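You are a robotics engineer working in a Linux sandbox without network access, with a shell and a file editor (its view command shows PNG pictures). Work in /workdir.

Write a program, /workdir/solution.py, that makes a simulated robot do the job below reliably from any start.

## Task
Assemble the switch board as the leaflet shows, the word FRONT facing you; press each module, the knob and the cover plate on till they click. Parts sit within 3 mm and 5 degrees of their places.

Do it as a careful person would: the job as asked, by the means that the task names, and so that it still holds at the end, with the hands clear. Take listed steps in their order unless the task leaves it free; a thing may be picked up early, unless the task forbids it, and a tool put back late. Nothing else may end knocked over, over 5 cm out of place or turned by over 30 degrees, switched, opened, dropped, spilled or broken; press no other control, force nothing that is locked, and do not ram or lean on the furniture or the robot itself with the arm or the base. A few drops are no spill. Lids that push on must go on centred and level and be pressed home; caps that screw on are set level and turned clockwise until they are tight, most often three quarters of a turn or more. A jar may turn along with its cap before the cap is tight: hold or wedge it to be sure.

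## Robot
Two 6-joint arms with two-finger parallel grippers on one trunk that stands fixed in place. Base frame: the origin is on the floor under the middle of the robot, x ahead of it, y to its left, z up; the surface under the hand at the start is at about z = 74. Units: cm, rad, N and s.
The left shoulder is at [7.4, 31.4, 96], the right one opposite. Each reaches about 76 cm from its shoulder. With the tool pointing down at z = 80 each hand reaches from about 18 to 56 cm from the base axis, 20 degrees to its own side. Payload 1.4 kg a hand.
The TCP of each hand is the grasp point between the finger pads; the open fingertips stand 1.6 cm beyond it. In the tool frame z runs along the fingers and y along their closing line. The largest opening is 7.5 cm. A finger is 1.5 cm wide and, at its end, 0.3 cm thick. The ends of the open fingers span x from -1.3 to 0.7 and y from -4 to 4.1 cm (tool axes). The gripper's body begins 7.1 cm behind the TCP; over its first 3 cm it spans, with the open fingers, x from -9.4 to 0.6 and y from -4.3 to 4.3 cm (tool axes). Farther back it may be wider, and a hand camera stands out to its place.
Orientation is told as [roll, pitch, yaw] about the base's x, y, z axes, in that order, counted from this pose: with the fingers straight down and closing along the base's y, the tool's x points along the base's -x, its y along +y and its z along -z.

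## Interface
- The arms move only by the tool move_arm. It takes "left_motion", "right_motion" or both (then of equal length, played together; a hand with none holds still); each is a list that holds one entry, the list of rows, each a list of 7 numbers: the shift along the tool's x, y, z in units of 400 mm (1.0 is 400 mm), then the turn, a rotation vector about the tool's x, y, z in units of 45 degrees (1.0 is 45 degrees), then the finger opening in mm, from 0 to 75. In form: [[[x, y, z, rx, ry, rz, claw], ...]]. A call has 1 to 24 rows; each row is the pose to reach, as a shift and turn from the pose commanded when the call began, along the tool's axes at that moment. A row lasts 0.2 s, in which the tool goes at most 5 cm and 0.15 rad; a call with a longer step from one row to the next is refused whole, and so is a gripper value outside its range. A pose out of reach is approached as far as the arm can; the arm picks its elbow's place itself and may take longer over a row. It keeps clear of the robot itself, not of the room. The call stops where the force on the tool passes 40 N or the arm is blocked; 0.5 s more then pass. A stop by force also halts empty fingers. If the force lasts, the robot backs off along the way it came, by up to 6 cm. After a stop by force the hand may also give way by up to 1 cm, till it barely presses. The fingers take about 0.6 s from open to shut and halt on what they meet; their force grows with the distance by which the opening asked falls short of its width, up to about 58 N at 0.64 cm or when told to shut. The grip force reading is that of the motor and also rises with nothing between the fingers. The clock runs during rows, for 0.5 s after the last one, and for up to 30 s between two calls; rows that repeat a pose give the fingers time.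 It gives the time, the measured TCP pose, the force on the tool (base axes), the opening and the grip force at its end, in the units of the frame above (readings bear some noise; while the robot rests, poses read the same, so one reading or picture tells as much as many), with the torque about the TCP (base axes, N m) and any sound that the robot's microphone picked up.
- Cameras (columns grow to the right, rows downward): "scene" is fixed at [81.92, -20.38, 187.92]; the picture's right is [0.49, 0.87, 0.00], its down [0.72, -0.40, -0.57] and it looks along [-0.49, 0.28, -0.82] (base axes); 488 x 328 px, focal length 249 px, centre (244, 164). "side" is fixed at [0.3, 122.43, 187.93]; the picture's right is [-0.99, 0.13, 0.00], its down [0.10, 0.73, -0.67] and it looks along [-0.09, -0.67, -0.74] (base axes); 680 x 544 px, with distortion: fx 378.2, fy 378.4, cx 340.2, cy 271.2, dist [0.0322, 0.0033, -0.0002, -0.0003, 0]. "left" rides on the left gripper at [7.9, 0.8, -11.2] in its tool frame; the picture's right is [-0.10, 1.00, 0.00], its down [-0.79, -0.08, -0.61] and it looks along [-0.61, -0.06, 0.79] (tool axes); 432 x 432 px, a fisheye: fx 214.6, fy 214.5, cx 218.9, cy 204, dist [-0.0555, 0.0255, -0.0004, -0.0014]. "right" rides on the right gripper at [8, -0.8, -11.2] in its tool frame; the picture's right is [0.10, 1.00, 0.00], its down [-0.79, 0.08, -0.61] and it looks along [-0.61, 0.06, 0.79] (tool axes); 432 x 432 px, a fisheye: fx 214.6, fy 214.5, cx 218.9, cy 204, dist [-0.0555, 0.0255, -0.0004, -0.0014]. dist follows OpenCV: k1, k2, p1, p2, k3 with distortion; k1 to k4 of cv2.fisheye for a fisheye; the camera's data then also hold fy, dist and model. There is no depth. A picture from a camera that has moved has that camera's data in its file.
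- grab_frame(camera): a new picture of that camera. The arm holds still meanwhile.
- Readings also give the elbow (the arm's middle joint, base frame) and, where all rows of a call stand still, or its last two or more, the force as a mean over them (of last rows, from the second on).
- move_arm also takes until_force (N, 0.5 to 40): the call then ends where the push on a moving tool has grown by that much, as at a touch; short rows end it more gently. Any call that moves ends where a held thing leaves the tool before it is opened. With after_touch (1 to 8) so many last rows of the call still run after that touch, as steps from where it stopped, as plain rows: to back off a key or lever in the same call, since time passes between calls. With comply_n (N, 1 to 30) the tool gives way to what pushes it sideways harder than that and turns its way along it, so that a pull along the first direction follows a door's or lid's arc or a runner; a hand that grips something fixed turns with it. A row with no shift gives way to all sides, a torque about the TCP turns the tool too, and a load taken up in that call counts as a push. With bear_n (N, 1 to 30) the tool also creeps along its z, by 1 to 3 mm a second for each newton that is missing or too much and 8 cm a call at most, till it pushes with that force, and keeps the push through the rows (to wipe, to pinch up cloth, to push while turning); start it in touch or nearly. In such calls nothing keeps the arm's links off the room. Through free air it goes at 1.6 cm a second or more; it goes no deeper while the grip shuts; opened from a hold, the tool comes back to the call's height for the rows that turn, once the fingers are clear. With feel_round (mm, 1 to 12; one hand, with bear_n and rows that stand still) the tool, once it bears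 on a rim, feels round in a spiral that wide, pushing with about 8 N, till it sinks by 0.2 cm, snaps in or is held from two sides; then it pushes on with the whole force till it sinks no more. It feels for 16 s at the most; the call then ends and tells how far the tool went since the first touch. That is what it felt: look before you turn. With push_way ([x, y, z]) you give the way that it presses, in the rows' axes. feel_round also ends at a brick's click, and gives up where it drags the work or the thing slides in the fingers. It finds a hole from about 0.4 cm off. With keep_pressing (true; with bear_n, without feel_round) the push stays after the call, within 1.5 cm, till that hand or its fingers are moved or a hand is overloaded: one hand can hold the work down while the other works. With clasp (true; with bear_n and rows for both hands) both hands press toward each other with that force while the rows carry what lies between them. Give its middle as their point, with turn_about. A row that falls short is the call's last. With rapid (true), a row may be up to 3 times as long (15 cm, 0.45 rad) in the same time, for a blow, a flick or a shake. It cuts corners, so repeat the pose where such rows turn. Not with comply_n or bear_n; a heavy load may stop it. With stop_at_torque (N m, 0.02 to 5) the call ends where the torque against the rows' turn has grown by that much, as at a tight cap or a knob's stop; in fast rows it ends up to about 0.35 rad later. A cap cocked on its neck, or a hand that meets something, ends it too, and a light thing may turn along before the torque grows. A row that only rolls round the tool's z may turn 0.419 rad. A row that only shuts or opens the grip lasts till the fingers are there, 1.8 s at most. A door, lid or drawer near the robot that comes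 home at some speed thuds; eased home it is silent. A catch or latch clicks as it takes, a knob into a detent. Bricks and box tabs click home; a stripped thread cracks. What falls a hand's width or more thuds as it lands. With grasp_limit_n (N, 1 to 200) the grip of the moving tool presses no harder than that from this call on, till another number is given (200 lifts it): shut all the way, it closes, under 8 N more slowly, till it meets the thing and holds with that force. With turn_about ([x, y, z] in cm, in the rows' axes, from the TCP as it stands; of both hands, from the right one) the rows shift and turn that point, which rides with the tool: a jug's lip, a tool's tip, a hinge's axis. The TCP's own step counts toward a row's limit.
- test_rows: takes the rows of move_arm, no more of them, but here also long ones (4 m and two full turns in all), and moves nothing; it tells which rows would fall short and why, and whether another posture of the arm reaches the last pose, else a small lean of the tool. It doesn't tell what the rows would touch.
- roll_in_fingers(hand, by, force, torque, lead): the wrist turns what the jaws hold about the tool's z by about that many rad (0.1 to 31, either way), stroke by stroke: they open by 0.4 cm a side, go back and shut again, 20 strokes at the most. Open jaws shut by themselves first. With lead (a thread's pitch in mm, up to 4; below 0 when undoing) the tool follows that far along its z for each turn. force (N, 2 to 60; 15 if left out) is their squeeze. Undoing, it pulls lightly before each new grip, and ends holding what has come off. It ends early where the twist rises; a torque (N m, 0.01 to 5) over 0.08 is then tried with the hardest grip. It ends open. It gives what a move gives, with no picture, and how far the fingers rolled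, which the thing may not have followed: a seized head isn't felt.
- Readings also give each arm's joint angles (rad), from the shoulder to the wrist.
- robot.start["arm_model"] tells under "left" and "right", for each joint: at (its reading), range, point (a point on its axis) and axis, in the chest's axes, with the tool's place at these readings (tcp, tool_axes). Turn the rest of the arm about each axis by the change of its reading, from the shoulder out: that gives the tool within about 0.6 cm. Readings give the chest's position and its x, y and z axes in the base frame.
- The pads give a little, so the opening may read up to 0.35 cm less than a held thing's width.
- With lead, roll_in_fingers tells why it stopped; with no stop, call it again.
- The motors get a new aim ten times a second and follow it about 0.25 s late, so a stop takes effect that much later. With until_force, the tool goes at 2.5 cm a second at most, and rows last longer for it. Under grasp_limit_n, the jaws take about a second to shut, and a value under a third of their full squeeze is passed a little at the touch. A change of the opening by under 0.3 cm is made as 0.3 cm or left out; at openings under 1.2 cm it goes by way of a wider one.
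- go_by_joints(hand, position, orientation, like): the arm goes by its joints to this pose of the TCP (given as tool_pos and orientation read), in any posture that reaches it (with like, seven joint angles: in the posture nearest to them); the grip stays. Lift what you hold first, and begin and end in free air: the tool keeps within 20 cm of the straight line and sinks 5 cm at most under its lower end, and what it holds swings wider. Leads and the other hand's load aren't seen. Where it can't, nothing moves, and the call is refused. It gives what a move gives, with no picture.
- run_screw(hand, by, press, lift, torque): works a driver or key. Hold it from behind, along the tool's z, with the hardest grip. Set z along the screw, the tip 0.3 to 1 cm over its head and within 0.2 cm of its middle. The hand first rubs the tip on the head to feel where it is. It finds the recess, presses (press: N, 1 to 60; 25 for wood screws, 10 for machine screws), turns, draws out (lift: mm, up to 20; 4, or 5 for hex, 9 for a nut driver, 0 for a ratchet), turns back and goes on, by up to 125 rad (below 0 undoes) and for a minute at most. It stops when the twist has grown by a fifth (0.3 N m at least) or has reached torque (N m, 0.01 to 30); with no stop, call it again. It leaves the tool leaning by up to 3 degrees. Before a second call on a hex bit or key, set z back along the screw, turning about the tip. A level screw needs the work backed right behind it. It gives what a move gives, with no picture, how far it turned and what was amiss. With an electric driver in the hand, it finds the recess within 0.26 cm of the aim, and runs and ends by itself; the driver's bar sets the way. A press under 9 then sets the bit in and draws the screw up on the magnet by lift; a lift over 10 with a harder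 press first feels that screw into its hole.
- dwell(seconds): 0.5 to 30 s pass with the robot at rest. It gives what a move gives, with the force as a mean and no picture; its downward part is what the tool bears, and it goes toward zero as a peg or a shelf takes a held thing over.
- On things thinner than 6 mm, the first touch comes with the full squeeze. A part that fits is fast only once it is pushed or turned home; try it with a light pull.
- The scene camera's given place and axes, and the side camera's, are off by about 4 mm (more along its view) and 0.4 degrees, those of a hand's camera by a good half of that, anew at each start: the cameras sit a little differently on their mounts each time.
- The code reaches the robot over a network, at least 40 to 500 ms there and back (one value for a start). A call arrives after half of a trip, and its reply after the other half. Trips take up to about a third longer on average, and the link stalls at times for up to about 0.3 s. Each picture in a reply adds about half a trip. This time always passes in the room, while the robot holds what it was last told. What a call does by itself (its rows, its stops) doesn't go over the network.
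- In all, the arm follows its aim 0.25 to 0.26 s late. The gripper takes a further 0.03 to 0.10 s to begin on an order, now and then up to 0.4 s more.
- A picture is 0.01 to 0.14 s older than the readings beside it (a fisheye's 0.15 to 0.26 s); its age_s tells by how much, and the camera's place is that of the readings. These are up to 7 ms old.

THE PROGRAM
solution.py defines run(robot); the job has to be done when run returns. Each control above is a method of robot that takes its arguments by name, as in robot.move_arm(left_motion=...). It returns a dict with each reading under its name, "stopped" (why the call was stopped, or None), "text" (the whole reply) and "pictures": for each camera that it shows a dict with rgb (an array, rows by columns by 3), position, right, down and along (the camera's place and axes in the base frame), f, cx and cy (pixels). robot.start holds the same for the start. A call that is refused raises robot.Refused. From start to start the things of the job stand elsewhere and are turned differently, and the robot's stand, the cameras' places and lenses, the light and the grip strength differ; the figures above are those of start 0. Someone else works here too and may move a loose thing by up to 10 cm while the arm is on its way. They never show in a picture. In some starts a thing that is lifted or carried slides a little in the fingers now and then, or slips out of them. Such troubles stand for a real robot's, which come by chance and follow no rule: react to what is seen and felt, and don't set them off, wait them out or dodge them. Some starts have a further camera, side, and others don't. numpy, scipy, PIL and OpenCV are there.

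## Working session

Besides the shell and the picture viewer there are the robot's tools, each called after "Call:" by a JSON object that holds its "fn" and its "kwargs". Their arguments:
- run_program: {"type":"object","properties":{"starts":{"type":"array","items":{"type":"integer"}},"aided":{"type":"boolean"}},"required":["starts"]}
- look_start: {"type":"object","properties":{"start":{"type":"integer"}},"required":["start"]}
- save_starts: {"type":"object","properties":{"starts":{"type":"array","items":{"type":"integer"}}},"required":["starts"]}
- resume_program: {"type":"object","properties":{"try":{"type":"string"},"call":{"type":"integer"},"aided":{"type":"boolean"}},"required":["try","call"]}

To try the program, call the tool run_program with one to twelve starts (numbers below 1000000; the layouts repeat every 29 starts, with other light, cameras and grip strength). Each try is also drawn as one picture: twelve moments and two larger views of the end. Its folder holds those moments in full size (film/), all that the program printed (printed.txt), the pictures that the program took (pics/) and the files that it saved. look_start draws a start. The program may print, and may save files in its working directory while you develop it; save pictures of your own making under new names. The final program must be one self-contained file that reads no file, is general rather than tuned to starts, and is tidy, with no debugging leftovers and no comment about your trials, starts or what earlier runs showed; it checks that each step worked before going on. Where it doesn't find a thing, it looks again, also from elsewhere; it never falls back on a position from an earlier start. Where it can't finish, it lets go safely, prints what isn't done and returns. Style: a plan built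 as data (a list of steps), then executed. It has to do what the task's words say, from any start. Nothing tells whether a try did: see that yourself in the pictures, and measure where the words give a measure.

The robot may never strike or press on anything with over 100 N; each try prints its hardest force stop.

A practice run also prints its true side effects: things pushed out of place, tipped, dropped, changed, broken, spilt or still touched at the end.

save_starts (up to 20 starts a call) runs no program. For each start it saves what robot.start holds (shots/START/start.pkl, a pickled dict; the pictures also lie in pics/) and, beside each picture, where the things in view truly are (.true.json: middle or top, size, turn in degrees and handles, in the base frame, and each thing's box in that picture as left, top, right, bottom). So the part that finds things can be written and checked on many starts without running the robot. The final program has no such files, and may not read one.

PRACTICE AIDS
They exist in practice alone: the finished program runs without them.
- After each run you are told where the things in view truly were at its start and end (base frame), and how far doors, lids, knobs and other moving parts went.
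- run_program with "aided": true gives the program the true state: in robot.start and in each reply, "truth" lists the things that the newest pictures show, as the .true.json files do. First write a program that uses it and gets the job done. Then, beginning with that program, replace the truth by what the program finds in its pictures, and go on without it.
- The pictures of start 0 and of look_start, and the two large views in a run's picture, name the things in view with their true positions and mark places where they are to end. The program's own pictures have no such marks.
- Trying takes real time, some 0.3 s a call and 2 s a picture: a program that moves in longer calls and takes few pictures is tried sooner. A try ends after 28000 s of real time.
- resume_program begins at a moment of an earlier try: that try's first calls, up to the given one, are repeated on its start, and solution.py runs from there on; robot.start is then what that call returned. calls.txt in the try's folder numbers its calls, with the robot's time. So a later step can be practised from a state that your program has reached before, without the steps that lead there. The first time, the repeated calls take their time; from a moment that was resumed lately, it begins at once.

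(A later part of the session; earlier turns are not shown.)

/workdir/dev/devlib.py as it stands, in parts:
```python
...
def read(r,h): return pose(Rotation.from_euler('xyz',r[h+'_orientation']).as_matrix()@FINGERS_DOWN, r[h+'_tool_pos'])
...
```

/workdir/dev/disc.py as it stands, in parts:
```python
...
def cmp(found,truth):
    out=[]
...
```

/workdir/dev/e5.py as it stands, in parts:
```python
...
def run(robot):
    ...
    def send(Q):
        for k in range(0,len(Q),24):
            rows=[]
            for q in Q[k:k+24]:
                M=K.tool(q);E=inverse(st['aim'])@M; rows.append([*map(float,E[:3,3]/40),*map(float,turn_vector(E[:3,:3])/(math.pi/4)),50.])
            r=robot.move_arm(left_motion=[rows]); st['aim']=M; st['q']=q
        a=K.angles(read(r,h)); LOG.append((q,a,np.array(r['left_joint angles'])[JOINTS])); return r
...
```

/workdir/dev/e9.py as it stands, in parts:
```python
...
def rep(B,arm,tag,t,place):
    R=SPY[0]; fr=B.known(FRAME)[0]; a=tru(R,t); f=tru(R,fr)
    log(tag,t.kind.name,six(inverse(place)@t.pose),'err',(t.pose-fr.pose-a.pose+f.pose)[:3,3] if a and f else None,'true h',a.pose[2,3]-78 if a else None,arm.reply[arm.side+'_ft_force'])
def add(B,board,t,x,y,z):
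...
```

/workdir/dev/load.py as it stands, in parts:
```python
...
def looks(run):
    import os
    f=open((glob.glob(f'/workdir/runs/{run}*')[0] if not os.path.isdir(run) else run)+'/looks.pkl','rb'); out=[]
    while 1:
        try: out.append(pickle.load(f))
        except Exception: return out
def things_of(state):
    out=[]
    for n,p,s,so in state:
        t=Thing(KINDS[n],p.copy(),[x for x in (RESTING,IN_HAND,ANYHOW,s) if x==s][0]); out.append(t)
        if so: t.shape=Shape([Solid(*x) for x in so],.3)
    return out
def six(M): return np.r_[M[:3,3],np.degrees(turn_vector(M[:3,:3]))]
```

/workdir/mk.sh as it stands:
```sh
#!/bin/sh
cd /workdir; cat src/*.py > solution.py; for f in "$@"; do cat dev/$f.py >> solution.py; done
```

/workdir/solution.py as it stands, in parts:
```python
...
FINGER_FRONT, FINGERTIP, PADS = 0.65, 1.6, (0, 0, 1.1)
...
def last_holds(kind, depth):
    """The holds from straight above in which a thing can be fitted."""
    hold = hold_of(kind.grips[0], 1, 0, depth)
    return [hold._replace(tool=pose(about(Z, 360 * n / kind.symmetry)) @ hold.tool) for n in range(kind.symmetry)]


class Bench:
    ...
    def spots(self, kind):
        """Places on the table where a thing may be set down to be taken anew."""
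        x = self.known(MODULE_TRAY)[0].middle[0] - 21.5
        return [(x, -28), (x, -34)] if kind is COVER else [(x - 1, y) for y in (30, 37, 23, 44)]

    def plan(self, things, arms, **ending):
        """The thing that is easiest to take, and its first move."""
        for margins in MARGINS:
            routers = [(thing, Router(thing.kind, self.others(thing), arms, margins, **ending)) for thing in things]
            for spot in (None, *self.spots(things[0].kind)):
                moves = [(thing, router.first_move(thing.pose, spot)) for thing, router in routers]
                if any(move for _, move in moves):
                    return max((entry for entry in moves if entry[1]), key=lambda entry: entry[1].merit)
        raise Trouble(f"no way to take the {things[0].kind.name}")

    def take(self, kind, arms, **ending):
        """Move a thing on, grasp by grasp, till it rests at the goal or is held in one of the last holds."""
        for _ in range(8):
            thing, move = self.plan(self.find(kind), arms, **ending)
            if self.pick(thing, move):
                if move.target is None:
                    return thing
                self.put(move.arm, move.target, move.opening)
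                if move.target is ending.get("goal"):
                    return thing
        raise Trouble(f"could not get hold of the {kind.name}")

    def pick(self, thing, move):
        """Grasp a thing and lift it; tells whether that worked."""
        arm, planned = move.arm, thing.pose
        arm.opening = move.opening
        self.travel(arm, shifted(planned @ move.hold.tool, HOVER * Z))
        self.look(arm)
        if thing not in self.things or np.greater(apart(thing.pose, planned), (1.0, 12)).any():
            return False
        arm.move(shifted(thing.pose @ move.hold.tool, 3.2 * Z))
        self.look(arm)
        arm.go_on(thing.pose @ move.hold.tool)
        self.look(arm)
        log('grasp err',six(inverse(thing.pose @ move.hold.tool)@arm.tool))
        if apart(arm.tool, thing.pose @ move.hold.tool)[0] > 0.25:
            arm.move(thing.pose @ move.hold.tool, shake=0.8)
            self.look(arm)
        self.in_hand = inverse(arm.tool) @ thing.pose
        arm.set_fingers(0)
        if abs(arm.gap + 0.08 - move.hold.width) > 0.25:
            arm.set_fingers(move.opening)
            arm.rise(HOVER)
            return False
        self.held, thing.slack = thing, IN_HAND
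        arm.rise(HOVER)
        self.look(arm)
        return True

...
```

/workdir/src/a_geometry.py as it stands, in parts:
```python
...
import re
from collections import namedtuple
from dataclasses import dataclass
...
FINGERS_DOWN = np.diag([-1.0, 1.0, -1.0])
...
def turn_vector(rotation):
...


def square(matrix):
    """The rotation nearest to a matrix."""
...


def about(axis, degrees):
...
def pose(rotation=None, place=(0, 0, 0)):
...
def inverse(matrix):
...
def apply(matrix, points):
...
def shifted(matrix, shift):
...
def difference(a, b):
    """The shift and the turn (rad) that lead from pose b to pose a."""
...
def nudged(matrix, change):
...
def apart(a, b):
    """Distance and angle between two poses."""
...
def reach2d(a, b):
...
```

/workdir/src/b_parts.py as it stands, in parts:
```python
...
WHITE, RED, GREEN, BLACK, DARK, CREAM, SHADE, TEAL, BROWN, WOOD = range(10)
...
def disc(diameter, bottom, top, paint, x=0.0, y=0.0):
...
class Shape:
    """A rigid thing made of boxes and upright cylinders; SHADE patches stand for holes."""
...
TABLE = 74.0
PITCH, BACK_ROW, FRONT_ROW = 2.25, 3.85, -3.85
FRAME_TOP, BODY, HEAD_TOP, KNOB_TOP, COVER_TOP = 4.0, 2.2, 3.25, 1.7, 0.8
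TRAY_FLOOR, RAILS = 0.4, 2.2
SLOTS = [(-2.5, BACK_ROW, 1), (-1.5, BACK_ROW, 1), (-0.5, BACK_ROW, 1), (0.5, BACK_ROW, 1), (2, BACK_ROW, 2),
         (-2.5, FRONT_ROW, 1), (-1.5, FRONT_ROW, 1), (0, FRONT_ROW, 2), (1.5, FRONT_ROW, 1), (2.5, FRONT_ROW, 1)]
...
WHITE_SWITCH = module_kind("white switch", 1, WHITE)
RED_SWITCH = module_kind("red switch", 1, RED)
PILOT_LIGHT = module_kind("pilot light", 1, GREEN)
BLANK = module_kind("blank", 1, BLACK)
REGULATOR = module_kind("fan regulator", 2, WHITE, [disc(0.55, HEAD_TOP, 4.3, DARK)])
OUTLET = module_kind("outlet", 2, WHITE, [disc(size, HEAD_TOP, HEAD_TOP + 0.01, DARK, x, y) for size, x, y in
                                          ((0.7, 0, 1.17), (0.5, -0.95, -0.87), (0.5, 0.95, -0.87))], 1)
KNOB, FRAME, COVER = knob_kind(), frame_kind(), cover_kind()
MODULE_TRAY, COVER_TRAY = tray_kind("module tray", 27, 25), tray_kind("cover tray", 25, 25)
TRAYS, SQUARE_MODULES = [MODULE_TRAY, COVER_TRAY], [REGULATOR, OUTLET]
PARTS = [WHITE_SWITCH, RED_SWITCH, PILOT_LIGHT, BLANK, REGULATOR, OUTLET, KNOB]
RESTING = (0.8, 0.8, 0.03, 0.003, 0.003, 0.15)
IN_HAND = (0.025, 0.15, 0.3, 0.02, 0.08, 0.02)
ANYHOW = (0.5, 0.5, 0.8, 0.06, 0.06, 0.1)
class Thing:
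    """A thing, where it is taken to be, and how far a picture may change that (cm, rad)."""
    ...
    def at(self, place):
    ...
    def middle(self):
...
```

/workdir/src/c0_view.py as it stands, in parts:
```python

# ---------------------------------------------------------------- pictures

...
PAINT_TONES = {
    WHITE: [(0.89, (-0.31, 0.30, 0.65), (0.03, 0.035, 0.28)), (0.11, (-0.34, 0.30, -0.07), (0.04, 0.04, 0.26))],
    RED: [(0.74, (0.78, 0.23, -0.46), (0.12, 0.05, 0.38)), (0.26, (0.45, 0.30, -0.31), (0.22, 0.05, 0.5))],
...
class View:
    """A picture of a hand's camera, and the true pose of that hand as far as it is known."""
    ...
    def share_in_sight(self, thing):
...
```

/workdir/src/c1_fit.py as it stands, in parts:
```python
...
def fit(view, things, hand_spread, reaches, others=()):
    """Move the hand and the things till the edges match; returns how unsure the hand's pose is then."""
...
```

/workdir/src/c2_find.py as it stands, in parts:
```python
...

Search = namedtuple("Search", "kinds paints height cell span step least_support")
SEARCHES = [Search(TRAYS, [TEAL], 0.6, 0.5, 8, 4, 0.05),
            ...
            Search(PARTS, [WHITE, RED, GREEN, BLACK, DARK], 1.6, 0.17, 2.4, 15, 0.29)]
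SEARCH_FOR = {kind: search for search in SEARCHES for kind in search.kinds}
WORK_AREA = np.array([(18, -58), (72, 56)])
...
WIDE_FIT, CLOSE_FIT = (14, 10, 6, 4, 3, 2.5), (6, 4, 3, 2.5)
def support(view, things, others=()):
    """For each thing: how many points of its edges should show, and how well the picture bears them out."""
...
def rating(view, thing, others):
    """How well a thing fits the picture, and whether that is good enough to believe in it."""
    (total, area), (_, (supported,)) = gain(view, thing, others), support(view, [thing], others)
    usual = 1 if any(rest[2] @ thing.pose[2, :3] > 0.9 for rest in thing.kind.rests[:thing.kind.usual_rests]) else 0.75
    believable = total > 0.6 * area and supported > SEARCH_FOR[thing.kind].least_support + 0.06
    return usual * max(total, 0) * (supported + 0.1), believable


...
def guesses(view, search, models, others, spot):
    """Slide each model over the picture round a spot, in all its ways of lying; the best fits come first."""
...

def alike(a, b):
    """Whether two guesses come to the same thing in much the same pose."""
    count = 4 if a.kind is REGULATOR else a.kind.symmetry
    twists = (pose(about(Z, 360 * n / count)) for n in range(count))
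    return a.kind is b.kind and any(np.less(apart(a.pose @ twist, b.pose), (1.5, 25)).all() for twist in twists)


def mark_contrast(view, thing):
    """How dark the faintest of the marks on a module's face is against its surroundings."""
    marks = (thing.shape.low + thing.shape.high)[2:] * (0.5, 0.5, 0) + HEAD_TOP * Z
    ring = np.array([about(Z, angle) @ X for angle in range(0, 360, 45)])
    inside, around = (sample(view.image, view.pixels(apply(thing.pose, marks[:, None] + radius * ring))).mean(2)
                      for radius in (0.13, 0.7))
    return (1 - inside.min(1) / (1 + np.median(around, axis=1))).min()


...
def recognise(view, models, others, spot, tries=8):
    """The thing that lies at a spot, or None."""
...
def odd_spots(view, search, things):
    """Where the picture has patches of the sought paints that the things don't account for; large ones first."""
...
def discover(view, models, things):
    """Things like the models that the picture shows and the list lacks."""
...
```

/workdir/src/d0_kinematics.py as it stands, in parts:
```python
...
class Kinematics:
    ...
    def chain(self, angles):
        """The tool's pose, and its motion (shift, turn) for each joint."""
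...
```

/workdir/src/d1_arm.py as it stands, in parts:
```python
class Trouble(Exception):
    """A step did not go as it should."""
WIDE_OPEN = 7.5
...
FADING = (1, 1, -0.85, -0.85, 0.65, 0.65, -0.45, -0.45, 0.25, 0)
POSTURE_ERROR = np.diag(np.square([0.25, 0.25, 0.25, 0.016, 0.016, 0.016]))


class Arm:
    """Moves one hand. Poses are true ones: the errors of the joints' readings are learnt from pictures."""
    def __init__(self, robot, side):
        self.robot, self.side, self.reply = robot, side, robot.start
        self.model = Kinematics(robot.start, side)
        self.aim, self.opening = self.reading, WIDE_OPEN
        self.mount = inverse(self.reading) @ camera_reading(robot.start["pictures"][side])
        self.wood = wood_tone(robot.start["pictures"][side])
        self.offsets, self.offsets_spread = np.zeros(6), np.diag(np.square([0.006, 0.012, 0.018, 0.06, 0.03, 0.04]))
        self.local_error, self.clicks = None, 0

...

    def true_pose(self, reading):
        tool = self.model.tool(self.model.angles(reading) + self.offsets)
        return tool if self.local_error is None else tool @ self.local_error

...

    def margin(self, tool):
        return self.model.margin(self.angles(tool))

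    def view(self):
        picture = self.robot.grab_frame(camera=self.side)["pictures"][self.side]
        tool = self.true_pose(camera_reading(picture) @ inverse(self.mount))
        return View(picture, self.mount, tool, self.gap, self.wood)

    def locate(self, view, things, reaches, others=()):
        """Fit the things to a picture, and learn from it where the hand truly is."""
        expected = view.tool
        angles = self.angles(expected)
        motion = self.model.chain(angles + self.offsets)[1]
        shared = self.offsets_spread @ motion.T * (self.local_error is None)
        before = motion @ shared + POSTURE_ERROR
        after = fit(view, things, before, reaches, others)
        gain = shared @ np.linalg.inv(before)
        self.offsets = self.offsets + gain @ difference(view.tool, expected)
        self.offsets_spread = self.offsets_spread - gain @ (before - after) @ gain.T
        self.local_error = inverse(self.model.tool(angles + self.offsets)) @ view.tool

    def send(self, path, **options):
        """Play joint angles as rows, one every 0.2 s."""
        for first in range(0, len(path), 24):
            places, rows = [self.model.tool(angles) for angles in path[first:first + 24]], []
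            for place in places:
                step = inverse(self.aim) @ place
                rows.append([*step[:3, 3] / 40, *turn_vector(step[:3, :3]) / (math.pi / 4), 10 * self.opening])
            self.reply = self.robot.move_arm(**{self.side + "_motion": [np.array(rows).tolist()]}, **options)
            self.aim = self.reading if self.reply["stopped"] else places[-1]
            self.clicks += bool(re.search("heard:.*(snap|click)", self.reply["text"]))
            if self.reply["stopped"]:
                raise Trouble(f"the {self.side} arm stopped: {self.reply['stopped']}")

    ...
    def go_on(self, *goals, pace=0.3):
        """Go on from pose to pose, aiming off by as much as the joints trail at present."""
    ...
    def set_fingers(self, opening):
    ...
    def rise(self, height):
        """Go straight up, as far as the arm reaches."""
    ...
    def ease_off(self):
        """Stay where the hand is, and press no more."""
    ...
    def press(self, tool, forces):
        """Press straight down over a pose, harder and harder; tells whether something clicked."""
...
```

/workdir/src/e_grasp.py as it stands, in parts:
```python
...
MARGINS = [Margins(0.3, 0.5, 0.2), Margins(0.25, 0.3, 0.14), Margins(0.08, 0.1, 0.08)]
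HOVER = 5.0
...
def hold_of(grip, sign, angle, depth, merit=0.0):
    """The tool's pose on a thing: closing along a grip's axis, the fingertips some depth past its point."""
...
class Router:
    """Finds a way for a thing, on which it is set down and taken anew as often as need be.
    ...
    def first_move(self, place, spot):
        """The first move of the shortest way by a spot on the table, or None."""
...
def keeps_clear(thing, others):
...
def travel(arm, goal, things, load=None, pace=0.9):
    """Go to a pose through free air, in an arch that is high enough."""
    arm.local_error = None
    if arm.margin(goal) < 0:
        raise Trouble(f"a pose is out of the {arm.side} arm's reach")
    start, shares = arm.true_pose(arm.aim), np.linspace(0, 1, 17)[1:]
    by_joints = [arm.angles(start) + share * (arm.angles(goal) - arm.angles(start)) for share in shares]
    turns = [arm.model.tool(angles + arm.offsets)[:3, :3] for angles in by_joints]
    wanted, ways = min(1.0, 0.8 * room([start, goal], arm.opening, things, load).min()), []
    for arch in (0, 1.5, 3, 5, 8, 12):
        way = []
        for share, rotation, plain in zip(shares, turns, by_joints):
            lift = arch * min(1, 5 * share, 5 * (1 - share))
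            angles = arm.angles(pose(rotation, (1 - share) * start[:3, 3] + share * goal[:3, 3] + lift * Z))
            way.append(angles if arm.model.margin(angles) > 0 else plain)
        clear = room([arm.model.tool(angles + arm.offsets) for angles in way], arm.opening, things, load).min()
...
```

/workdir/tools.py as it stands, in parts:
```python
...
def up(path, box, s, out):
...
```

```bash
cd /workdir && python3 - <<'EOF'
s=open('src/c0_view.py').read()
s=s.replace("WHITE: [(0.89, (-0.31, 0.30, 0.65), (0.03, 0.035, 0.28)), (0.11, (-0.34, 0.30, -0.07), (0.04, 0.04, 0.26))],","WHITE: [(0.8, (-0.31, 0.30, 0.65), (0.03, 0.035, 0.28)), (0.2, (-0.32, 0.29, 0.05), (0.035, 0.03, 0.26))],")
open('src/c0_view.py','w').write(s)
s=open('src/c2_find.py').read()
a=s.index('Search = '); b=s.index('SEARCH_FOR')
s=s[:a]+'''Search = namedtuple("Search", "kinds paints height cell span step")
SEARCHES = [Search(TRAYS, [TEAL], 0.6, 0.5, 8, 4), Search([FRAME], [CREAM], FRAME_TOP, 0.35, 6, 5),
            Search([COVER], [BROWN], COVER_TOP, 0.35, 6, 4),
            Search(PARTS, [WHITE, RED, GREEN, BLACK, DARK], 1.6, 0.17, 2.4, 15)]
LEAST_SUPPORT = {**dict.fromkeys(PARTS, 0.38), **dict.fromkeys(TRAYS, 0.03), BLANK: 0.24, KNOB: 0.24, COVER: 0.3, FRAME: 0.44}
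'''+s[b:]
s=s.replace("supported > SEARCH_FOR[thing.kind].least_support + 0.06","usual * supported > LEAST_SUPPORT[thing.kind] + 0.08").replace("else 0.75","else 0.7")
s+='''

def align(view, things, others, hand_spread, wide):
    """Fit the hand and the things to a picture; where that fails from afar, start anew from other poses of the hand.

    Things that the picture doesn't bear out stay as they were and are returned, with the hand's new spread."""
    tool, poses, tries = view.tool, [thing.pose for thing in things], []

    def start_from(change):
        view.tool = nudged(tool, change)
        for thing, place in zip(things, poses):
            thing.pose = view.tool @ inverse(tool) @ place if thing.slack is IN_HAND else place

    for shift in (0 * X, X, -X, Y, -Y) if wide else (0 * X,):
        start_from(np.r_[1.6 * shift, 0 * Z])
        spread = fit(view, things, hand_spread, WIDE_FIT if wide else CLOSE_FIT, others)
        counts, supports = support(view, things, others)
        doubted = [thing for thing, supported in zip(things, supports)
                   if supported < LEAST_SUPPORT[thing.kind] and thing.slack is not IN_HAND]
        if not doubted:
            return doubted, spread
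        tries.append((counts @ supports, np.r_[1.6 * shift, 0 * Z], doubted))
        if sum(count for thing, count in zip(things, counts) if thing in doubted) < 0.4 * counts.sum():
            break
    _, change, doubted = max(tries, key=lambda entry: entry[0])
    start_from(change)
    if trusted := [thing for thing in things if thing not in doubted]:
        return doubted, fit(view, trusted, hand_spread, WIDE_FIT if wide else CLOSE_FIT, [*others, *doubted])
    view.tool = tool
    return doubted, hand_spread
'''
open('src/c2_find.py','w').write(s)

s=open('src/d1_arm.py').read()
s=s.replace('''POSTURE_ERROR = np.diag(np.square([0.25, 0.25, 0.25, 0.016, 0.016, 0.016]))
''','''POSTURE_ERROR = np.diag(np.square([0.25, 0.25, 0.25, 0.012, 0.012, 0.012]))
READING_ERRORS = np.diag(np.square([0.008, 0.009, 0.016, 0.056, 0.02, 0.033, 0.4, 0.4, 0.4]))
''')
s=s.replace('''        self.offsets, self.offsets_spread = np.zeros(6), np.diag(np.square([0.006, 0.012, 0.018, 0.06, 0.03, 0.04]))
''','''        offsetting = np.eye(9)
        offsetting[6:, :6] = -self.model.chain(self.model.angles(pose(FINGERS_DOWN, (44, self.model.base[1], 85))))[1][:3]
        self.errors, self.errors_spread = np.zeros(9), offsetting @ READING_ERRORS @ offsetting.T
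''')
a=s.index("    def true_pose"); b=s.index("    def margin(self, tool)")
s=s[:a]+'''    def tool_at(self, angles):
        """The hand's true pose at some joint readings; the errors are six joints' offsets and a shift."""
        tool = shifted(self.model.tool(angles + self.errors[:6]), self.errors[6:])
        return tool if self.local_error is None else tool @ self.local_error

    def true_pose(self, reading):
        return self.tool_at(self.model.angles(reading))

    def angles(self, tool):
        """The joint readings at which the hand truly has this pose."""
        tool = tool if self.local_error is None else tool @ inverse(self.local_error)
        return self.model.angles(shifted(tool, -self.errors[6:])) - self.errors[:6]

'''+s[b:]
a=s.index("    def locate"); b=s.index("    def send")
s=s[:a]+'''    def doubt(self, tool):
        """How unsure a pose of the hand is, and how that goes with the errors of the readings."""
        motion = np.c_[self.model.chain(self.angles(tool) + self.errors[:6])[1], np.eye(6, 3)]
        shared = self.errors_spread @ motion.T * (self.local_error is None)
        return motion @ shared + POSTURE_ERROR, shared

    def learn(self, expected, found, spread):
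        """Take in that a picture shows the hand at another pose than was expected."""
        angles, (before, shared) = self.angles(expected), self.doubt(expected)
        gain = shared @ np.linalg.inv(before)
        self.errors = self.errors + gain @ difference(found, expected)
        self.errors_spread = self.errors_spread - 0.7 * gain @ (before - spread) @ gain.T
        self.local_error = None
        self.local_error = inverse(self.tool_at(angles)) @ found

'''+s[b:]
open('src/d1_arm.py','w').write(s)
s=open('src/e_grasp.py').read()
s=s.replace("arm.model.tool(angles + arm.offsets)","arm.tool_at(angles)")
open('src/e_grasp.py','w').write(s)
EOF
cat > src/f_bench.py <<'EOF'

# ---------------------------------------------------------------- keeping track of the things

def lookout(x, y, yaw, tilt):
    """The pose of the tool that has its camera high over a point."""
    rotation = about(Z, yaw) @ about(Y, -tilt) @ FINGERS_DOWN
    return pose(rotation, (x, y, 101) - rotation @ (7.9, 0, -11.2))


LOOKOUTS = [("left", lookout(34, 22, 0, 22)), ("left", lookout(34, 6, -35, 20)), ("left", lookout(24, 8, -45, 0)),
            ("left", lookout(24, 32, 0, 0)), ("left", lookout(36, 42, -15, 20)), ("left", lookout(44, 28, -10, 35)),
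            ("right", lookout(35, -28, 0, 20)), ("right", lookout(28, -10, 40, 15)), ("right", lookout(24, -32, 0, 0))]


class Watch:
    """The two arms, and what their cameras have shown of the things on the table."""

    def __init__(self, robot, kinds):
        self.left, self.right = Arm(robot, "left"), Arm(robot, "right")
        self.things, self.expected, self.board_shape = [], Counter([*TRAYS, *kinds]), FRAME.shape
        self.held, self.in_hand, self.busy, self.lost_at = None, None, None, None

    def others(self, thing):
        return [other for other in self.things if other is not thing]

    def known(self, kind):
        return [thing for thing in self.things if thing.kind is kind]

    def missing(self):
        return [kind for kind, count in self.expected.items() if len(self.known(kind)) < count]

    def models(self, kind):
        """What a thing of a kind may look like; a part may turn out to be any other."""
        if kind in PARTS:
            return [Thing(part) for part in PARTS if self.expected[part]]
        return [Thing(kind, shape=self.board_shape if kind is FRAME else None)]

    def travel(self, arm, tool):
        if self.busy is not arm:
            self.park(self.right if arm is self.left else self.left)
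            self.busy = arm
        load = apply(self.in_hand, self.held.shape.points[::7]) if self.held else None
        travel(arm, tool, self.others(self.held), load)

    def park(self, arm):
        side = 1 if arm is self.left else -1
        travel(arm, pose(about(Z, 20 * side) @ FINGERS_DOWN, (28, 44 * side, 96)), self.things)

    def calibrate(self, arm, tray):
        """Learn how a hand truly leans from the outline of a tray below it."""
        view, search, tries = arm.view(), SEARCH_FOR[tray], []
        expected, spread = view.tool, arm.doubt(view.tool)[0]
        for pitch in (0, -0.07, 0.07):
            view.tool = start = nudged(expected, spread[4] / spread[4, 4] * pitch)
            for spot in odd_spots(view, search, [])[:2]:
                view.tool = start
                guess = guesses(view, search, [Thing(tray, slack=ANYWHERE)], [], spot)[0]
                after = fit(view, [guess], spread, (18, *WIDE_FIT))
                tries.append((*rating(view, guess, []), guess, view.tool, after))
        _, believable, guess, found, after = max(tries, key=lambda entry: entry[0], default=[None] * 5)
        if believable:
            arm.learn(expected, found, after)
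            self.things.append(Thing(tray, guess.pose))
        return believable

    def look(self, arm, trust_grip=False):
        """Take a picture, and bring the hand's pose and the list of things up to date."""
        view = arm.view()
        if self.held:
            self.held.pose = view.tool @ self.in_hand
        shown = [thing for thing in self.things
                 if view.share_in_sight(thing) > 0.2 and not (trust_grip and thing is self.held)]
        expected, doubted = view.tool, []
        if shown:
            hidden = [thing for thing in self.things if thing not in shown]
            doubted, spread = align(view, shown, hidden, arm.doubt(expected)[0], arm.local_error is None)
            arm.learn(expected, view.tool, spread)
        if self.held in shown:
            self.in_hand = inverse(view.tool) @ self.held.pose
        elif self.held:
            self.held.pose = view.tool @ self.in_hand
        self.revise(view, doubted)
        return view

    def revise(self, view, doubted):
        """Strike off what is plainly gone from its place, and search the picture for what is missing."""
        for thing in doubted:
            if thing.slack is RESTING and view.share_in_sight(thing) > 0.6:
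                if support(view, [thing], self.others(thing))[0][0] > 0.22 * len(thing.shape.points):
                    self.things.remove(thing)
                    self.lost_at = thing.middle
        missing = self.missing()
        for kind in [kind for kind in (FRAME, COVER) if kind in missing] + [kind for kind in missing if kind in PARTS][:1]:
            self.things += discover(view, self.models(kind), self.things)

    def identify(self, view, thing):
        """Check in a close picture what a part is and how it lies; tells whether it was taken for the right thing."""
        others = self.others(thing)
        if thing.kind not in PARTS or view.share_in_sight(thing) < 0.8:
            return True
        rival = recognise(view, self.models(thing.kind), others, thing.middle)
        if rival is None or alike(rival, thing):
            return True
        by_marks = rival.kind in SQUARE_MODULES and thing.kind in SQUARE_MODULES and reach2d(rival.middle, thing.middle) < 1
        if not by_marks and rating(view, rival, others)[0] < 1.05 * rating(view, thing, others)[0]:
            return True
        self.things = [*others, rival]
        return False

    def survey(self, lookouts):
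        for side, tool in lookouts:
            arm, tray = (self.left, MODULE_TRAY) if side == "left" else (self.right, COVER_TRAY)
            if self.held and arm is not self.busy:
                continue
            arm.opening = arm.opening if self.held else WIDE_OPEN
            self.travel(arm, tool)
            if self.known(tray) or self.calibrate(arm, tray):
                self.look(arm)

    def find(self, kind):
        """The things of a kind; while anything is missing, look round, first where something was lost."""
        near = self.lost_at if self.lost_at is not None else (40, 20)
        for entry in sorted(LOOKOUTS, key=lambda entry: reach2d(entry[1][:3, 3], near)):
            if self.missing():
                self.survey([entry])
        if not self.known(kind):
            raise Trouble(f"the {kind.name} is nowhere to be seen")
        return self.known(kind)
EOF
sed -i 's/^from collections import namedtuple/from collections import Counter, namedtuple/' src/a_geometry.py
sed -i 's/^ANYHOW = .*/&\nANYWHERE = (4.0, 4.0, 0.03, 0.003, 0.003, 0.3)/' src/b_parts.py
cat > dev/surv.py <<'EOF'
exec(open('dev/load.py').read())
exec(open('dev/disc.py').read().split('\n',1)[1].split("if __name__")[0])
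class R: pass
for st in map(int,sys.argv[1].split(',')):
    t0=time.time(); r=R(); r.start=pickle.load(open(f'runs/015_start{st}/data.pkl','rb'))['start']
    W=Watch(r,[FRAME,COVER,KNOB,REGULATOR,OUTLET,RED_SWITCH,PILOT_LIGHT,BLANK,BLANK]+[WHITE_SWITCH]*4)
    D=[d for d in V if d['st']==st]; D.sort(key=lambda d:d['tag']!='lookout'); pred=[]; wrong=[]
    for d in D:
        a=getattr(W,d['side']); a.local_error=None; a.view=lambda:View(d['pic'],a.mount,a.true_pose(d['reading']),d['gap'],a.wood)
        tray=MODULE_TRAY if a is W.left else COVER_TRAY
        if not W.known(tray):
            W.calibrate(a,tray); print('  cal',six(a.true_pose(d['reading'])@inverse(d['tool']))[3:],(a.true_pose(d['reading'])-d['tool'])[:3,3])
        e=a.true_pose(d['reading']); before=list(W.things); v=W.look(a); pred.append(apart(e,v.tool))
        wrong+=['drop '+t.kind.name for t in before if t not in W.things]
        if d['tag']!='lookout':
            t=min((t for t in W.things if t.kind in PARTS),key=lambda t:reach2d(t.middle,d['tool'][:3,3]))
            if not W.identify(v,t): wrong.append('reid '+t.kind.name+'->'+W.things[-1].kind.name)
    T=things_of(D[0]['things']); er=np.array([min(reach2d(t.middle,x.middle) for x in T) for t in W.things])
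    print(st,cmp(W.things,T),wrong,'map %.2f %.2f'%(er.mean(),er.max()),'pred',np.array(pred)[:,0].round(1),np.degrees(W.left.errors[3:6]),'%.0fs'%(time.time()-t0),flush=True)
EOF
python3 dev/surv.py 33,36,37,38,41,43,51,57
```

```text
  cal [ 1.69 -0.89 -2.16] [-0.04 -0.16 -0.09]
  cal [ 0.39 -0.08  2.56] [0.86 0.24 0.23]
33 [] ['drop frame'] map 0.52 1.24 pred [0.  0.8 0.2 0.4 0.4 0.  0.7 0.5 0.3 0.1 0.2 0.2 0.4 0.3 0.2] [ 5.59 -1.44  1.49] 38s
  cal [ 0.27 -0.35 -0.49] [-0.32 -0.49  0.22]
  cal [-0.7   0.1  -1.09] [ 0.24 -0.19  0.15]
36 [] ['drop frame'] map 0.42 1.05 pred [0.  0.3 0.1 0.2 0.3 0.1 0.4 0.4 0.2 0.4 0.1 0.4 0.2 0.2] [-3.7  -1.03  0.77] 39s
  cal [-0.8  -0.4   1.65] [ 0.09 -0.36  0.11]
  cal [-0.54  0.83 -2.14] [0.2  0.05 0.44]
37 [] [] map 0.66 0.89 pred [0.1 1.  0.3 0.4 0.6 0.1 0.5 0.3 0.3 0.2 0.2 0.2 0.2 0.1] [ 0.2   0.5  -2.57] 33s
  cal [-1.68 -0.7   0.78] [-0.06 -0.22  0.11]
  cal [0.69 0.45 0.86] [ 0.63 -0.2   0.31]
38 [] [] map 0.46 0.78 pred [0.  0.8 0.3 0.2 0.6 0.1 0.3 0.3 0.3 0.3 0.2 0.3 0.2] [ 1.86  1.27 -2.01] 21s
  cal [-0.75 -0.97  0.49] [-0.1  -0.02 -0.12]
  cal [ 0.02 -0.66  0.67] [ 0.26  0.22 -0.11]
41 [] ['drop blank'] map 0.22 0.62 pred [0.  0.4 0.3 0.2 0.4 0.2 0.5 0.2 0.2 0.3 0.1 0.1 0.2 0.2] [ 2.94  0.03 -0.77] 29s
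  cal [ 1.14 -0.19 -2.55] [ 0.12 -0.6   0.15]
  cal [-0.37  0.21  1.7 ] [ 0.3  -0.09  0.16]
43 [] [] map 0.44 0.64 pred [0.  0.6 0.4 0.6 0.5 0.1 0.4 0.1 0.3 0.2 0.2 0.3 0.2 0.2 0.2] [ 0.79 -0.33  1.75] 25s
  cal [-0.35 -1.53 -2.34] [ 0.12 -0.2  -0.09]
  cal [-0.82 -0.06  1.21] [0.1  0.09 0.03]
51 ['MISS:white switch'] ['drop white switch'] map 0.64 1.01 pred [0.  0.2 0.4 0.5 0.4 0.2 0.4 0.2 0.3 0.3 0.1 0.3 0.2] [ 1.17 -0.22  2.08] 24s
  cal [-1.08 -0.16  0.6 ] [-0.46  0.02  0.39]
  cal [ 0.54 -0.92  1.54] [ 0.92  0.18 -0.04]
57 [] ['drop pilot light', 'drop white switch'] map 0.40 1.01 pred [0.  0.7 0.2 0.2 0.5 0.2 1.1 0.3 0.5 0.2 0.1 0.3 0.1 0.3 0.3] [-0.87  1.59 -1.45] 26s
```

```bash
cd /workdir && python3 - <<'EOF'
s=open('src/f_bench.py').read()
a=s.index("    def revise"); b=s.index("    def survey")
s=s[:a]+'''    def revise(self, view, doubted):
        """Check on the things that are in doubt, and search the picture for those that are missing."""
        for thing in doubted:
            self.identify(view, thing)
        missing = self.missing()
        for kind in [kind for kind in (FRAME, COVER) if kind in missing] + [kind for kind in missing if kind in PARTS][:1]:
            self.things += discover(view, self.models(kind), self.things)

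    def identify(self, view, thing):
        """Where a thing is well in sight, find anew what it is and how it lies, or strike it off if it is gone."""
        others = self.others(thing)
        if (thing.slack is not RESTING or view.share_in_sight(thing) < 0.55
                or support(view, [thing], others)[0][0] < 0.2 * len(thing.shape.points)):
            return
        rival = recognise(view, self.models(thing.kind), others, thing.middle)
        if rival is None:
            total, area = gain(view, thing, others)
            if total < area:
                self.things, self.lost_at = others, thing.middle
        elif alike(rival, thing):
            thing.pose = min(twins(rival), key=lambda twin: apart(twin, thing.pose)[1])
        elif (rival.kind in SQUARE_MODULES and thing.kind in SQUARE_MODULES
              or rating(view, rival, others)[0] > 1.03 * rating(view, thing, others)[0]):
            self.things = [*others, rival]

'''+s[b:]
open('src/f_bench.py','w').write(s)
s=open('src/c2_find.py').read()
a=s.index("def alike"); b=s.index("def mark_contrast")
s=s[:a]+'''def twins(thing):
    """The poses in which a thing looks the same."""
    count = 4 if thing.kind is REGULATOR else thing.kind.symmetry
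    return [thing.pose @ pose(about(Z, 360 * n / count)) for n in range(count)]


def alike(a, b):
    """Whether two guesses come to the same thing in much the same pose."""
    return a.kind is b.kind and any(np.less(apart(twin, b.pose), (1.5, 25)).all() for twin in twins(a))


'''+s[b:]
open('src/c2_find.py','w').write(s)
s=open('dev/surv.py').read()
s=s.replace("if not W.identify(v,t): wrong","W.identify(v,t)\n            if t not in W.things: wrong")
open('dev/surv.py','w').write(s)
EOF
git mv 2>/dev/null; mv src/f_bench.py src/f0_watch.py
cat > src/f1_bench.py <<'EOF'

# ---------------------------------------------------------------- handling things

def last_holds(kind, depth):
    """The holds from straight above in which a thing can be fitted."""
    hold = hold_of(kind.grips[0], 1, 0, depth)
    return [hold._replace(tool=pose(about(Z, 360 * n / kind.symmetry)) @ hold.tool) for n in range(kind.symmetry)]


class Bench(Watch):
    """Takes things up and sets them down."""

    def __init__(self, robot, kinds):
        super().__init__(robot, kinds)
        self.way_back, self.seated = None, None

    @property
    def board(self):
        if not self.known(FRAME):
            raise Trouble("the frame is not where it was")
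        return self.known(FRAME)[0]

    def near_edge(self):
        """The x at which the trays begin."""
        return min(apply(tray.pose, tray.shape.points)[:, 0].min() for tray in self.things if tray.kind in TRAYS)

    def spots(self, kind):
        """Places on the table where a thing may be set down to be taken anew."""
        if kind in PARTS:
            return [(self.near_edge() - 9, y) for y in (30, 37, 23, 44)]
        return [(self.near_edge() - 11, y) for y in ((-28, -34) if kind is COVER else (3, 10, -4))]

    def plan(self, things, arms, **ending):
        """The thing that is easiest to take, and its first move."""
        for margins in MARGINS:
            routers = [(thing, Router(thing.kind, self.others(thing), arms, margins, **ending)) for thing in things]
            for spot in (None, *self.spots(things[0].kind)):
                moves = [(thing, router.first_move(thing.pose, spot)) for thing, router in routers]
                if any(move for _, move in moves):
                    return max((entry for entry in moves if entry[1]), key=lambda entry: entry[1].merit)
        raise Trouble(f"no way to take the {things[0].kind.name}")

    def take(self, kind, arms, **ending):
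        """Move a thing on, grasp by grasp, till it rests at the goal or is held in one of the last holds."""
        for _ in range(8):
            thing, move = self.plan(self.find(kind), arms, **ending)
            if self.pick(thing, move):
                if move.target is None:
                    return thing
                self.put(move.arm, move.target, move.opening)
                if move.target is ending.get("goal"):
                    return thing
        raise Trouble(f"could not get hold of the {kind.name}")

    def pick(self, thing, move):
        """Grasp a thing and lift it; tells whether that worked."""
        arm, planned, hold = move.arm, thing.pose, move.hold.tool

        def still_there():
            return thing in self.things and np.less(apart(thing.pose, planned), (1.2, 12)).all()

        arm.opening = move.opening
        self.travel(arm, shifted(planned @ hold, HOVER * Z))
        view = self.look(arm)
        if still_there():
            self.identify(view, thing)
        if not still_there():
            return False
        arm.move(shifted(thing.pose @ hold, 3.2 * Z))
        self.look(arm)
        if not still_there():
            arm.rise(HOVER)
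            return False
        arm.go_on(thing.pose @ hold)
        self.look(arm)
        if apart(arm.tool, thing.pose @ hold)[0] > 0.25 and still_there():
            arm.move(thing.pose @ hold, shake=0.8)
            self.look(arm)
        askew = difference(inverse(thing.pose @ hold) @ arm.tool, np.eye(4))
        arm.set_fingers(0)
        if abs(arm.gap + 0.08 - move.hold.width) > 0.25 or thing not in self.things:
            arm.set_fingers(move.opening)
            arm.rise(HOVER)
            self.look(arm)
            return False
        self.in_hand = inverse(hold @ nudged(np.eye(4), askew * (1, 0, 1, 0, 1, 0)))
        self.held, self.way_back, thing.slack = thing, (thing.pose, move.opening), IN_HAND
        arm.rise(HOVER)
        self.look(arm)
        return True

    def release(self, arm, opening):
        self.held.pose = arm.tool @ self.in_hand
        arm.ease_off()
        arm.set_fingers(opening)
        self.held.slack, self.held = ANYHOW, None

    def put(self, arm, place, opening):
        thing = self.held
        self.travel(arm, shifted(place, 3.5 * Z) @ inverse(self.in_hand))
        self.look(arm)
        arm.move(shifted(place, -0.35 * Z) @ inverse(self.in_hand), pace=0.3)
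        self.release(arm, opening)
        thing.slack, thing.pose = RESTING, shifted(place, (thing.pose - place)[:3, 3] * (1, 1, 0))
        arm.rise(HOVER)
        self.look(arm)

    def mount(self, thing, place):
        """From now on a thing is a part of the board, at a place in the board's frame."""
        board, offset = self.board, place[:3, 3]
        solids = [solid for solid in board.shape.solids
                  if not (solid.paint == SHADE and np.all((offset > solid.low)[:2] & (offset < solid.high)[:2]))]
        solids += [solid._replace(low=offset + solid.low, high=offset + solid.high)
                   for solid in thing.shape.solids if offset[2] + solid.high[2] > FRAME_TOP + 0.1]
        board.shape = self.board_shape = Shape(solids, 0.35)
        self.things, self.seated = self.others(thing), None
        self.expected[thing.kind] -= 1

    def recover(self):
        """After trouble: get the hand clear, and put back what it still holds."""
        arm = self.busy
        if self.held and arm.gap < 0.8:
            self.things, self.lost_at, self.held = self.others(self.held), arm.tool[:3, 3], None
        if arm:
            arm.rise(HOVER)
        if self.held:
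            self.put(arm, *self.way_back)
EOF
cat > src/g_job.py <<'EOF'

# ---------------------------------------------------------------- the job

Step = namedtuple("Step", "skill kind place")
PRESS_FORCES = (10, 17, 22, 26, 30, 33)
FRONT_FACING = -90
ATTEMPTS = 4


def on_frame(x, y, height):
    return pose(None, (x, y, FRAME_TOP + height))


def set_frame(bench, step):
    """Bring the frame within easy reach of both hands, the word FRONT toward the robot."""
    frame = bench.find(FRAME)[0]
    goals = [pose(about(Z, FRONT_FACING), (bench.near_edge() - 8.8, y, TABLE)) for y in (3, 0, 6, -3, 9)]
    goal = next((goal for goal in goals if keeps_clear(frame.at(goal), bench.others(frame))), goals[0])
    for _ in range(3):
        if np.less(apart(bench.find(FRAME)[0].pose, goal), (2.0, 3.0)).all():
            return
        bench.take(FRAME, [bench.left, bench.right], goal=goal)
    raise Trouble("the frame won't stay in its place")


def fetch(bench, kind, arms, depth):
    """Get a thing into the first arm's hand, held from straight above."""
    holds = last_holds(kind, depth)
    bench.take(kind, arms, last_holds=holds)
    nearest = min(holds, key=lambda hold: apart(hold.tool, inverse(bench.in_hand))[1])
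    bench.in_hand = bench.in_hand @ nearest.tool @ inverse(holds[0].tool)


def hover(bench, arm, place):
    """Carry the held thing to a pose over the board, and make sure that the board is still there."""
    for _ in range(3):
        planned = bench.find(FRAME)[0].pose
        bench.travel(arm, planned @ place @ inverse(bench.in_hand))
        view = bench.look(arm)
        if bench.known(FRAME) and support(view, [bench.board], bench.others(bench.board))[1][0] < 0.62:
            bench.identify(view, bench.board)
        if bench.known(FRAME) and np.less(apart(bench.board.pose, planned), (1.5, 6)).all():
            return
    raise Trouble("the frame keeps moving")


def seat_module(bench, step):
    """Set one corner of a module into its slot, lead it against the walls and stand it up."""
    arm, inward = bench.left, -np.sign(step.place[1, 3])
    corner = np.array(step.kind.shape.solids[0].high) * (1, inward, 0)

    def leaning(share, x, y, z):
        rotation = about(Y, (7 if step.kind in SQUARE_MODULES else 12) * share) @ about(X, -6 * inward * share)
        return step.place @ pose(rotation, corner + (0.075 + x, inward * (0.06 + y), BODY + z) - rotation @ corner)

    def tool(*where):
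        return bench.board.pose @ leaning(*where) @ inverse(bench.in_hand)

    fetch(bench, step.kind, [arm, bench.right], 0.8)
    hover(bench, arm, leaning(1, -0.2, -0.3, 2.2))
    for _ in range(3):
        arm.move(tool(1, -0.2, -0.3, 0.9))
        bench.look(arm, trust_grip=True)
        arm.go_on(tool(1, -0.2, -0.3, 0.25))
        bench.look(arm, trust_grip=True)
        arm.go_on(tool(1, -0.2, -0.3, -0.4), tool(1, 0.3, 0.3, -0.6), tool(0, 0.3, 0.3, -0.9), tool(0, -0.075, -0.06, -1.3),
                  pace=0.12)
        bench.look(arm, trust_grip=True)
        if off_place(bench, bench.held, step)[2] < BODY - 0.35:
            return let_go(bench, arm, 5.7)
        arm.rise(2.5)
        bench.look(arm)
    raise Trouble(f"the {step.kind.name} won't go into its slot")


def seat_knob(bench, step):
    """Lower the knob over the regulator's shaft with a slight shake."""
    arm = bench.left

    def tool(x, y, z):
        return bench.board.pose @ shifted(step.place, (x, y, SHAFT + z)) @ inverse(bench.in_hand)

    fetch(bench, KNOB, [arm, bench.right], 0.3)
    hover(bench, arm, shifted(step.place, (SHAFT + 2) * Z))
    for x, y in ((0, 0), (0.2, 0), (-0.2, 0), (0, 0.2), (0, -0.2)):
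        for _ in range(2):
            arm.move(tool(x, y, 0.4), shake=0.8)
            bench.look(arm, trust_grip=True)
        arm.move(tool(x, y, -0.8), pace=0.1, shake=0.6)
        bench.look(arm, trust_grip=True)
        if off_place(bench, bench.held, step)[2] < SHAFT - 0.3:
            return let_go(bench, arm, 4.2)
        arm.rise(1.5)
    raise Trouble("the knob won't go onto its shaft")


def seat_cover(bench, step):
    """Lower the cover till the modules stand in its windows, and let it slide down round them."""
    arm = bench.right

    def tool(z):
        return bench.board.pose @ shifted(step.place, z * Z) @ inverse(bench.in_hand)

    fetch(bench, COVER, [arm], 0.1)
    hover(bench, arm, shifted(step.place, 4.5 * Z))
    for _ in range(3):
        for height in (3.2, 1.8, 1.8):
            arm.move(tool(height), shake=0.8)
            bench.look(arm)
        arm.move(tool(0.3), pace=0.1, shake=0.6)
        bench.look(arm)
        off = off_place(bench, bench.held, step)
        if off[2] < 1.0 and np.abs(off[:2]).max() < 0.35:
            return let_go(bench, arm, 3.4)
        arm.rise(2.5)
    raise Trouble("the cover won't go over the modules")


def off_place(bench, thing, step):
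    """How far a thing is from its place on the board."""
    return (inverse(bench.board.pose @ step.place) @ thing.pose)[:3, 3]


def let_go(bench, arm, opening):
    bench.seated = bench.held
    bench.release(arm, opening)
    arm.rise(2.6)


def fit_on(bench, step):
    """Seat a thing on the board, unless it sits there already, and press it on till it clicks."""
    seat, arm, height, gap = {KNOB: (seat_knob, bench.left, KNOB_TOP, 1.0), COVER: (seat_cover, bench.right, COVER_TOP, 1.0)
                              }.get(step.kind, (seat_module, bench.left, HEAD_TOP, 1.6))
    if not bench.seated:
        seat(bench, step)
    thing = bench.seated
    arm.set_fingers(gap)
    top = bench.board.pose @ step.place @ pose(FINGERS_DOWN, (height + FINGERTIP) * Z)
    arm.move(shifted(top, (off_place(bench, thing, step)[2] + 0.5) * Z), shake=0.5)
    clicked = arm.press(top, PRESS_FORCES)
    arm.rise(4)
    if clicked:
        thing.pose = bench.board.pose @ step.place
    bench.look(arm)
    if not clicked:
        raise Trouble(f"the {step.kind.name} did not click")
    bench.mount(thing, step.place)


def module(kind, slot):
    column, row, _ = SLOTS[slot]
    return Step(fit_on, kind, on_frame(column * PITCH, row, -BODY))


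PLAN = [
    Step(set_frame, FRAME, None),
    module(WHITE_SWITCH, 0), module(WHITE_SWITCH, 1), module(BLANK, 2), module(WHITE_SWITCH, 3),
    module(REGULATOR, 4),
    module(PILOT_LIGHT, 5), module(RED_SWITCH, 6),
    module(OUTLET, 7),
    module(WHITE_SWITCH, 8), module(BLANK, 9),
    Step(fit_on, KNOB, on_frame(2 * PITCH, BACK_ROW, HEAD_TOP - BODY + 0.1)),
    Step(fit_on, COVER, on_frame(0, 0, 0) @ pose(about(Z, 180))),
]


def carry_out(bench, step):
    """Try a step a few times; returns what went wrong last, or None."""
    for _ in range(ATTEMPTS):
        try:
            return step.skill(bench, step)
        except Trouble as trouble:
            problem = trouble
        try:
            bench.recover()
        except Trouble as trouble:
            problem = trouble
    return problem


def run(robot):
    bench = Bench(robot, [step.kind for step in PLAN])
    bench.survey(LOOKOUTS[:4] + LOOKOUTS[6:8])
    for number, step in enumerate(PLAN):
        if problem := carry_out(bench, step):
            print(f"Stopped, as {problem}. Not done:", ", ".join(left.kind.name for left in PLAN[number:]))
            break
    else:
        print("The switch board is assembled.")
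    bench.park(bench.busy)
EOF
sed -i 's/^TRAY_FLOOR, RAILS = 0.4, 2.2/TRAY_FLOOR, RAILS, SHAFT = 0.4, 2.2, 0.95/' src/b_parts.py
cat > dev/spy.py <<'EOF'


import pickle,time
np.set_printoptions(suppress=True,precision=2,linewidth=200)
LOGF=open('log.txt','w'); REC=open('looks.pkl','wb'); SPY=[]; VERBOSE=[]
def log(*a): print('%4.0f'%SPY[0].clock,*a,file=LOGF,flush=True)
def extra(r): return [l for l in r['text'].split('\n') if not l.startswith(('left_','right_','chest','clock','truth','left joints','right joints'))]
def six(M): return np.r_[M[:3,3],np.degrees(turn_vector(M[:3,:3]))]
class Spy:
    def __init__(s,robot): s.r=robot; s.start=robot.start; s.Refused=robot.Refused; s.truth=None; s.pic=None; s.clock=0; s.n=0; s.calls=0; SPY.append(s)
    def __getattr__(s,n):
        f=getattr(s.r,n)
        def g(**k):
            s.calls+=1; r=f(**k); s.clock=r.get('clock',s.clock)
            if n=='grab_frame': s.pic=r['pictures'][k['camera']]; s.truth=r.get('truth')
            if n=='move_arm' and (extra(r) or r['stopped'] or VERBOSE): log('   call',s.calls,r['stopped'],extra(r),r[('left' if 'left_motion' in k else 'right')+'_ft_force'])
            return r
        return g
def _state(things): return [(t.kind.name,t.pose.copy(),t.slack,None if t.shape is t.kind.shape else [tuple(x) for x in t.shape.solids]) for t in things]
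def _wrap(cls,name,f):
    old=getattr(cls,name); setattr(cls,name,lambda *a,**k:f(old,*a,**k))
def _look(old,B,arm,trust_grip=False):
    S=SPY[0]; was=list(B.things); rec=dict(side=arm.side,mount=arm.mount,wood=arm.wood,tool=arm.tool,gap=arm.gap,before=_state(was),reading=arm.reading,errors=arm.errors.copy(),spread=arm.errors_spread.copy(),first=arm.local_error is None,trust=trust_grip,in_hand=B.in_hand,held=was.index(B.held) if B.held else None,expected={k.name:n for k,n in B.expected.items()})
    v=old(B,arm,trust_grip); pic=dict(S.pic); pic['rgb']=cv2.imencode('.png',pic['rgb'][:280])[1]
    rec.update(pic=pic,truth=S.truth,tool2=v.tool.copy(),after=_state(B.things),clock=S.clock,call=S.calls); pickle.dump(rec,REC); REC.flush()
    ch=['-%s%s'%(t.kind.name,t.middle[:2].round()) for t in was if t not in B.things]+['+%s%s'%(t.kind.name,t.middle[:2].round()) for t in B.things if t not in was]
    d=apart(rec['tool'],v.tool)
    if ch or d[0]>1 or d[1]>3: log('  look#%d'%S.n,'hand %.1f %.1f'%d,*ch)
    S.n+=1; return v
_wrap(Watch,'look',_look)
def _pick(old,B,t,mv):
    log('pick?',t.kind.name,t.middle.round(1),'up',t.pose[2,:3].round(1),mv.arm.side,'tilt %.0f'%math.degrees(math.asin((t.pose@mv.hold.tool)[2,0])),'w',mv.hold.width,'open %.1f'%mv.opening,'merit %.1f'%mv.merit,'last' if mv.target is None else mv.target[:2,3],'#%d call %d'%(SPY[0].n,SPY[0].calls))
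    ok=old(B,t,mv); log('   ',ok,mv.arm.gap,six(B.in_hand@mv.hold.tool) if ok else ''); return ok
_wrap(Bench,'pick',_pick)
def _recover(old,B):
    import sys; log('RECOVER #%d call %d'%(SPY[0].n,SPY[0].calls)); return old(B)
_wrap(Bench,'recover',_recover)
def _trouble(s,*a): log('TROUBLE',*a); Exception.__init__(s,*a)
Trouble.__init__=_trouble
def _press(old,arm,tool,forces):
    n=SPY[0].calls; r=old(arm,tool,forces); log('press',r,SPY[0].calls-n-1,six(inverse(tool)@arm.tool)); return r
_wrap(Arm,'press',_press)
_off=off_place
def off_place(bench,thing,step):
    log('   off#%d'%(SPY[0].n-1),six(inverse(bench.board.pose@step.place)@thing.pose)); return _off(bench,thing,step)
def _mount(old,B,t,place):
    log('MOUNT',t.kind.name,six(inverse(B.board.pose@place)@t.pose),'board',six(B.board.pose)[[0,1,5]],'#%d call %d'%(SPY[0].n,SPY[0].calls)); return old(B,t,place)
_wrap(Bench,'mount',_mount)
_run=run
def run(robot):
    t0=time.process_time(); _run(Spy(robot)); log('END cpu %.0f'%(time.process_time()-t0))
EOF
python3 - <<'EOF'
s=open('/workdir/dev/load.py').read()
s=s.replace("try: out.append(pickle.load(f))","try:\n            out.append(pickle.load(f)); p=out[-1]['pic']\n            if p['rgb'].ndim<3: p['rgb']=np.pad(cv2.imdecode(p['rgb'],1),((0,152),(0,0),(0,0)))")
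s=s.replace("(RESTING,IN_HAND,ANYHOW,s)","(RESTING,IN_HAND,ANYHOW,s)")
open('/workdir/dev/load.py','w').write(s)
EOF
python3 dev/surv.py 41,51,57 | grep -v cal; ./mk.sh spy; python3 -c "import solution" && rm -f log.txt looks.pkl
```

```text
41 [] [] map 0.22 0.62 pred [0.  0.4 0.3 0.2 0.4 0.2 0.5 0.3 0.2 0.2 0.1 0.1 0.2 0.1] [ 3.08  0.01 -0.75] 27s
51 [] [] map 0.63 1.01 pred [0.  0.2 0.4 0.5 0.4 0.2 0.4 0.2 0.3 0.3 0.1 0.3 0.2] [ 1.17 -0.22  2.08] 24s
57 [] [] map 0.40 1.03 pred [0.  0.7 0.2 0.2 0.5 0.2 1.1 0.3 0.5 0.3 0.1 0.3 0.  0.3 0.3] [-0.86  1.59 -1.46] 26s
```

```bash
cd /workdir && ls src && ./mk.sh spy && python3 -c "import solution" && rm -f log.txt looks.pkl && wc -l solution.py
```

```text
a_geometry.py
b_parts.py
c0_view.py
c1_fit.py
c2_find.py
d0_kinematics.py
d1_arm.py
e_grasp.py
f0_watch.py
f1_bench.py
g_job.py
1554 solution.py
```

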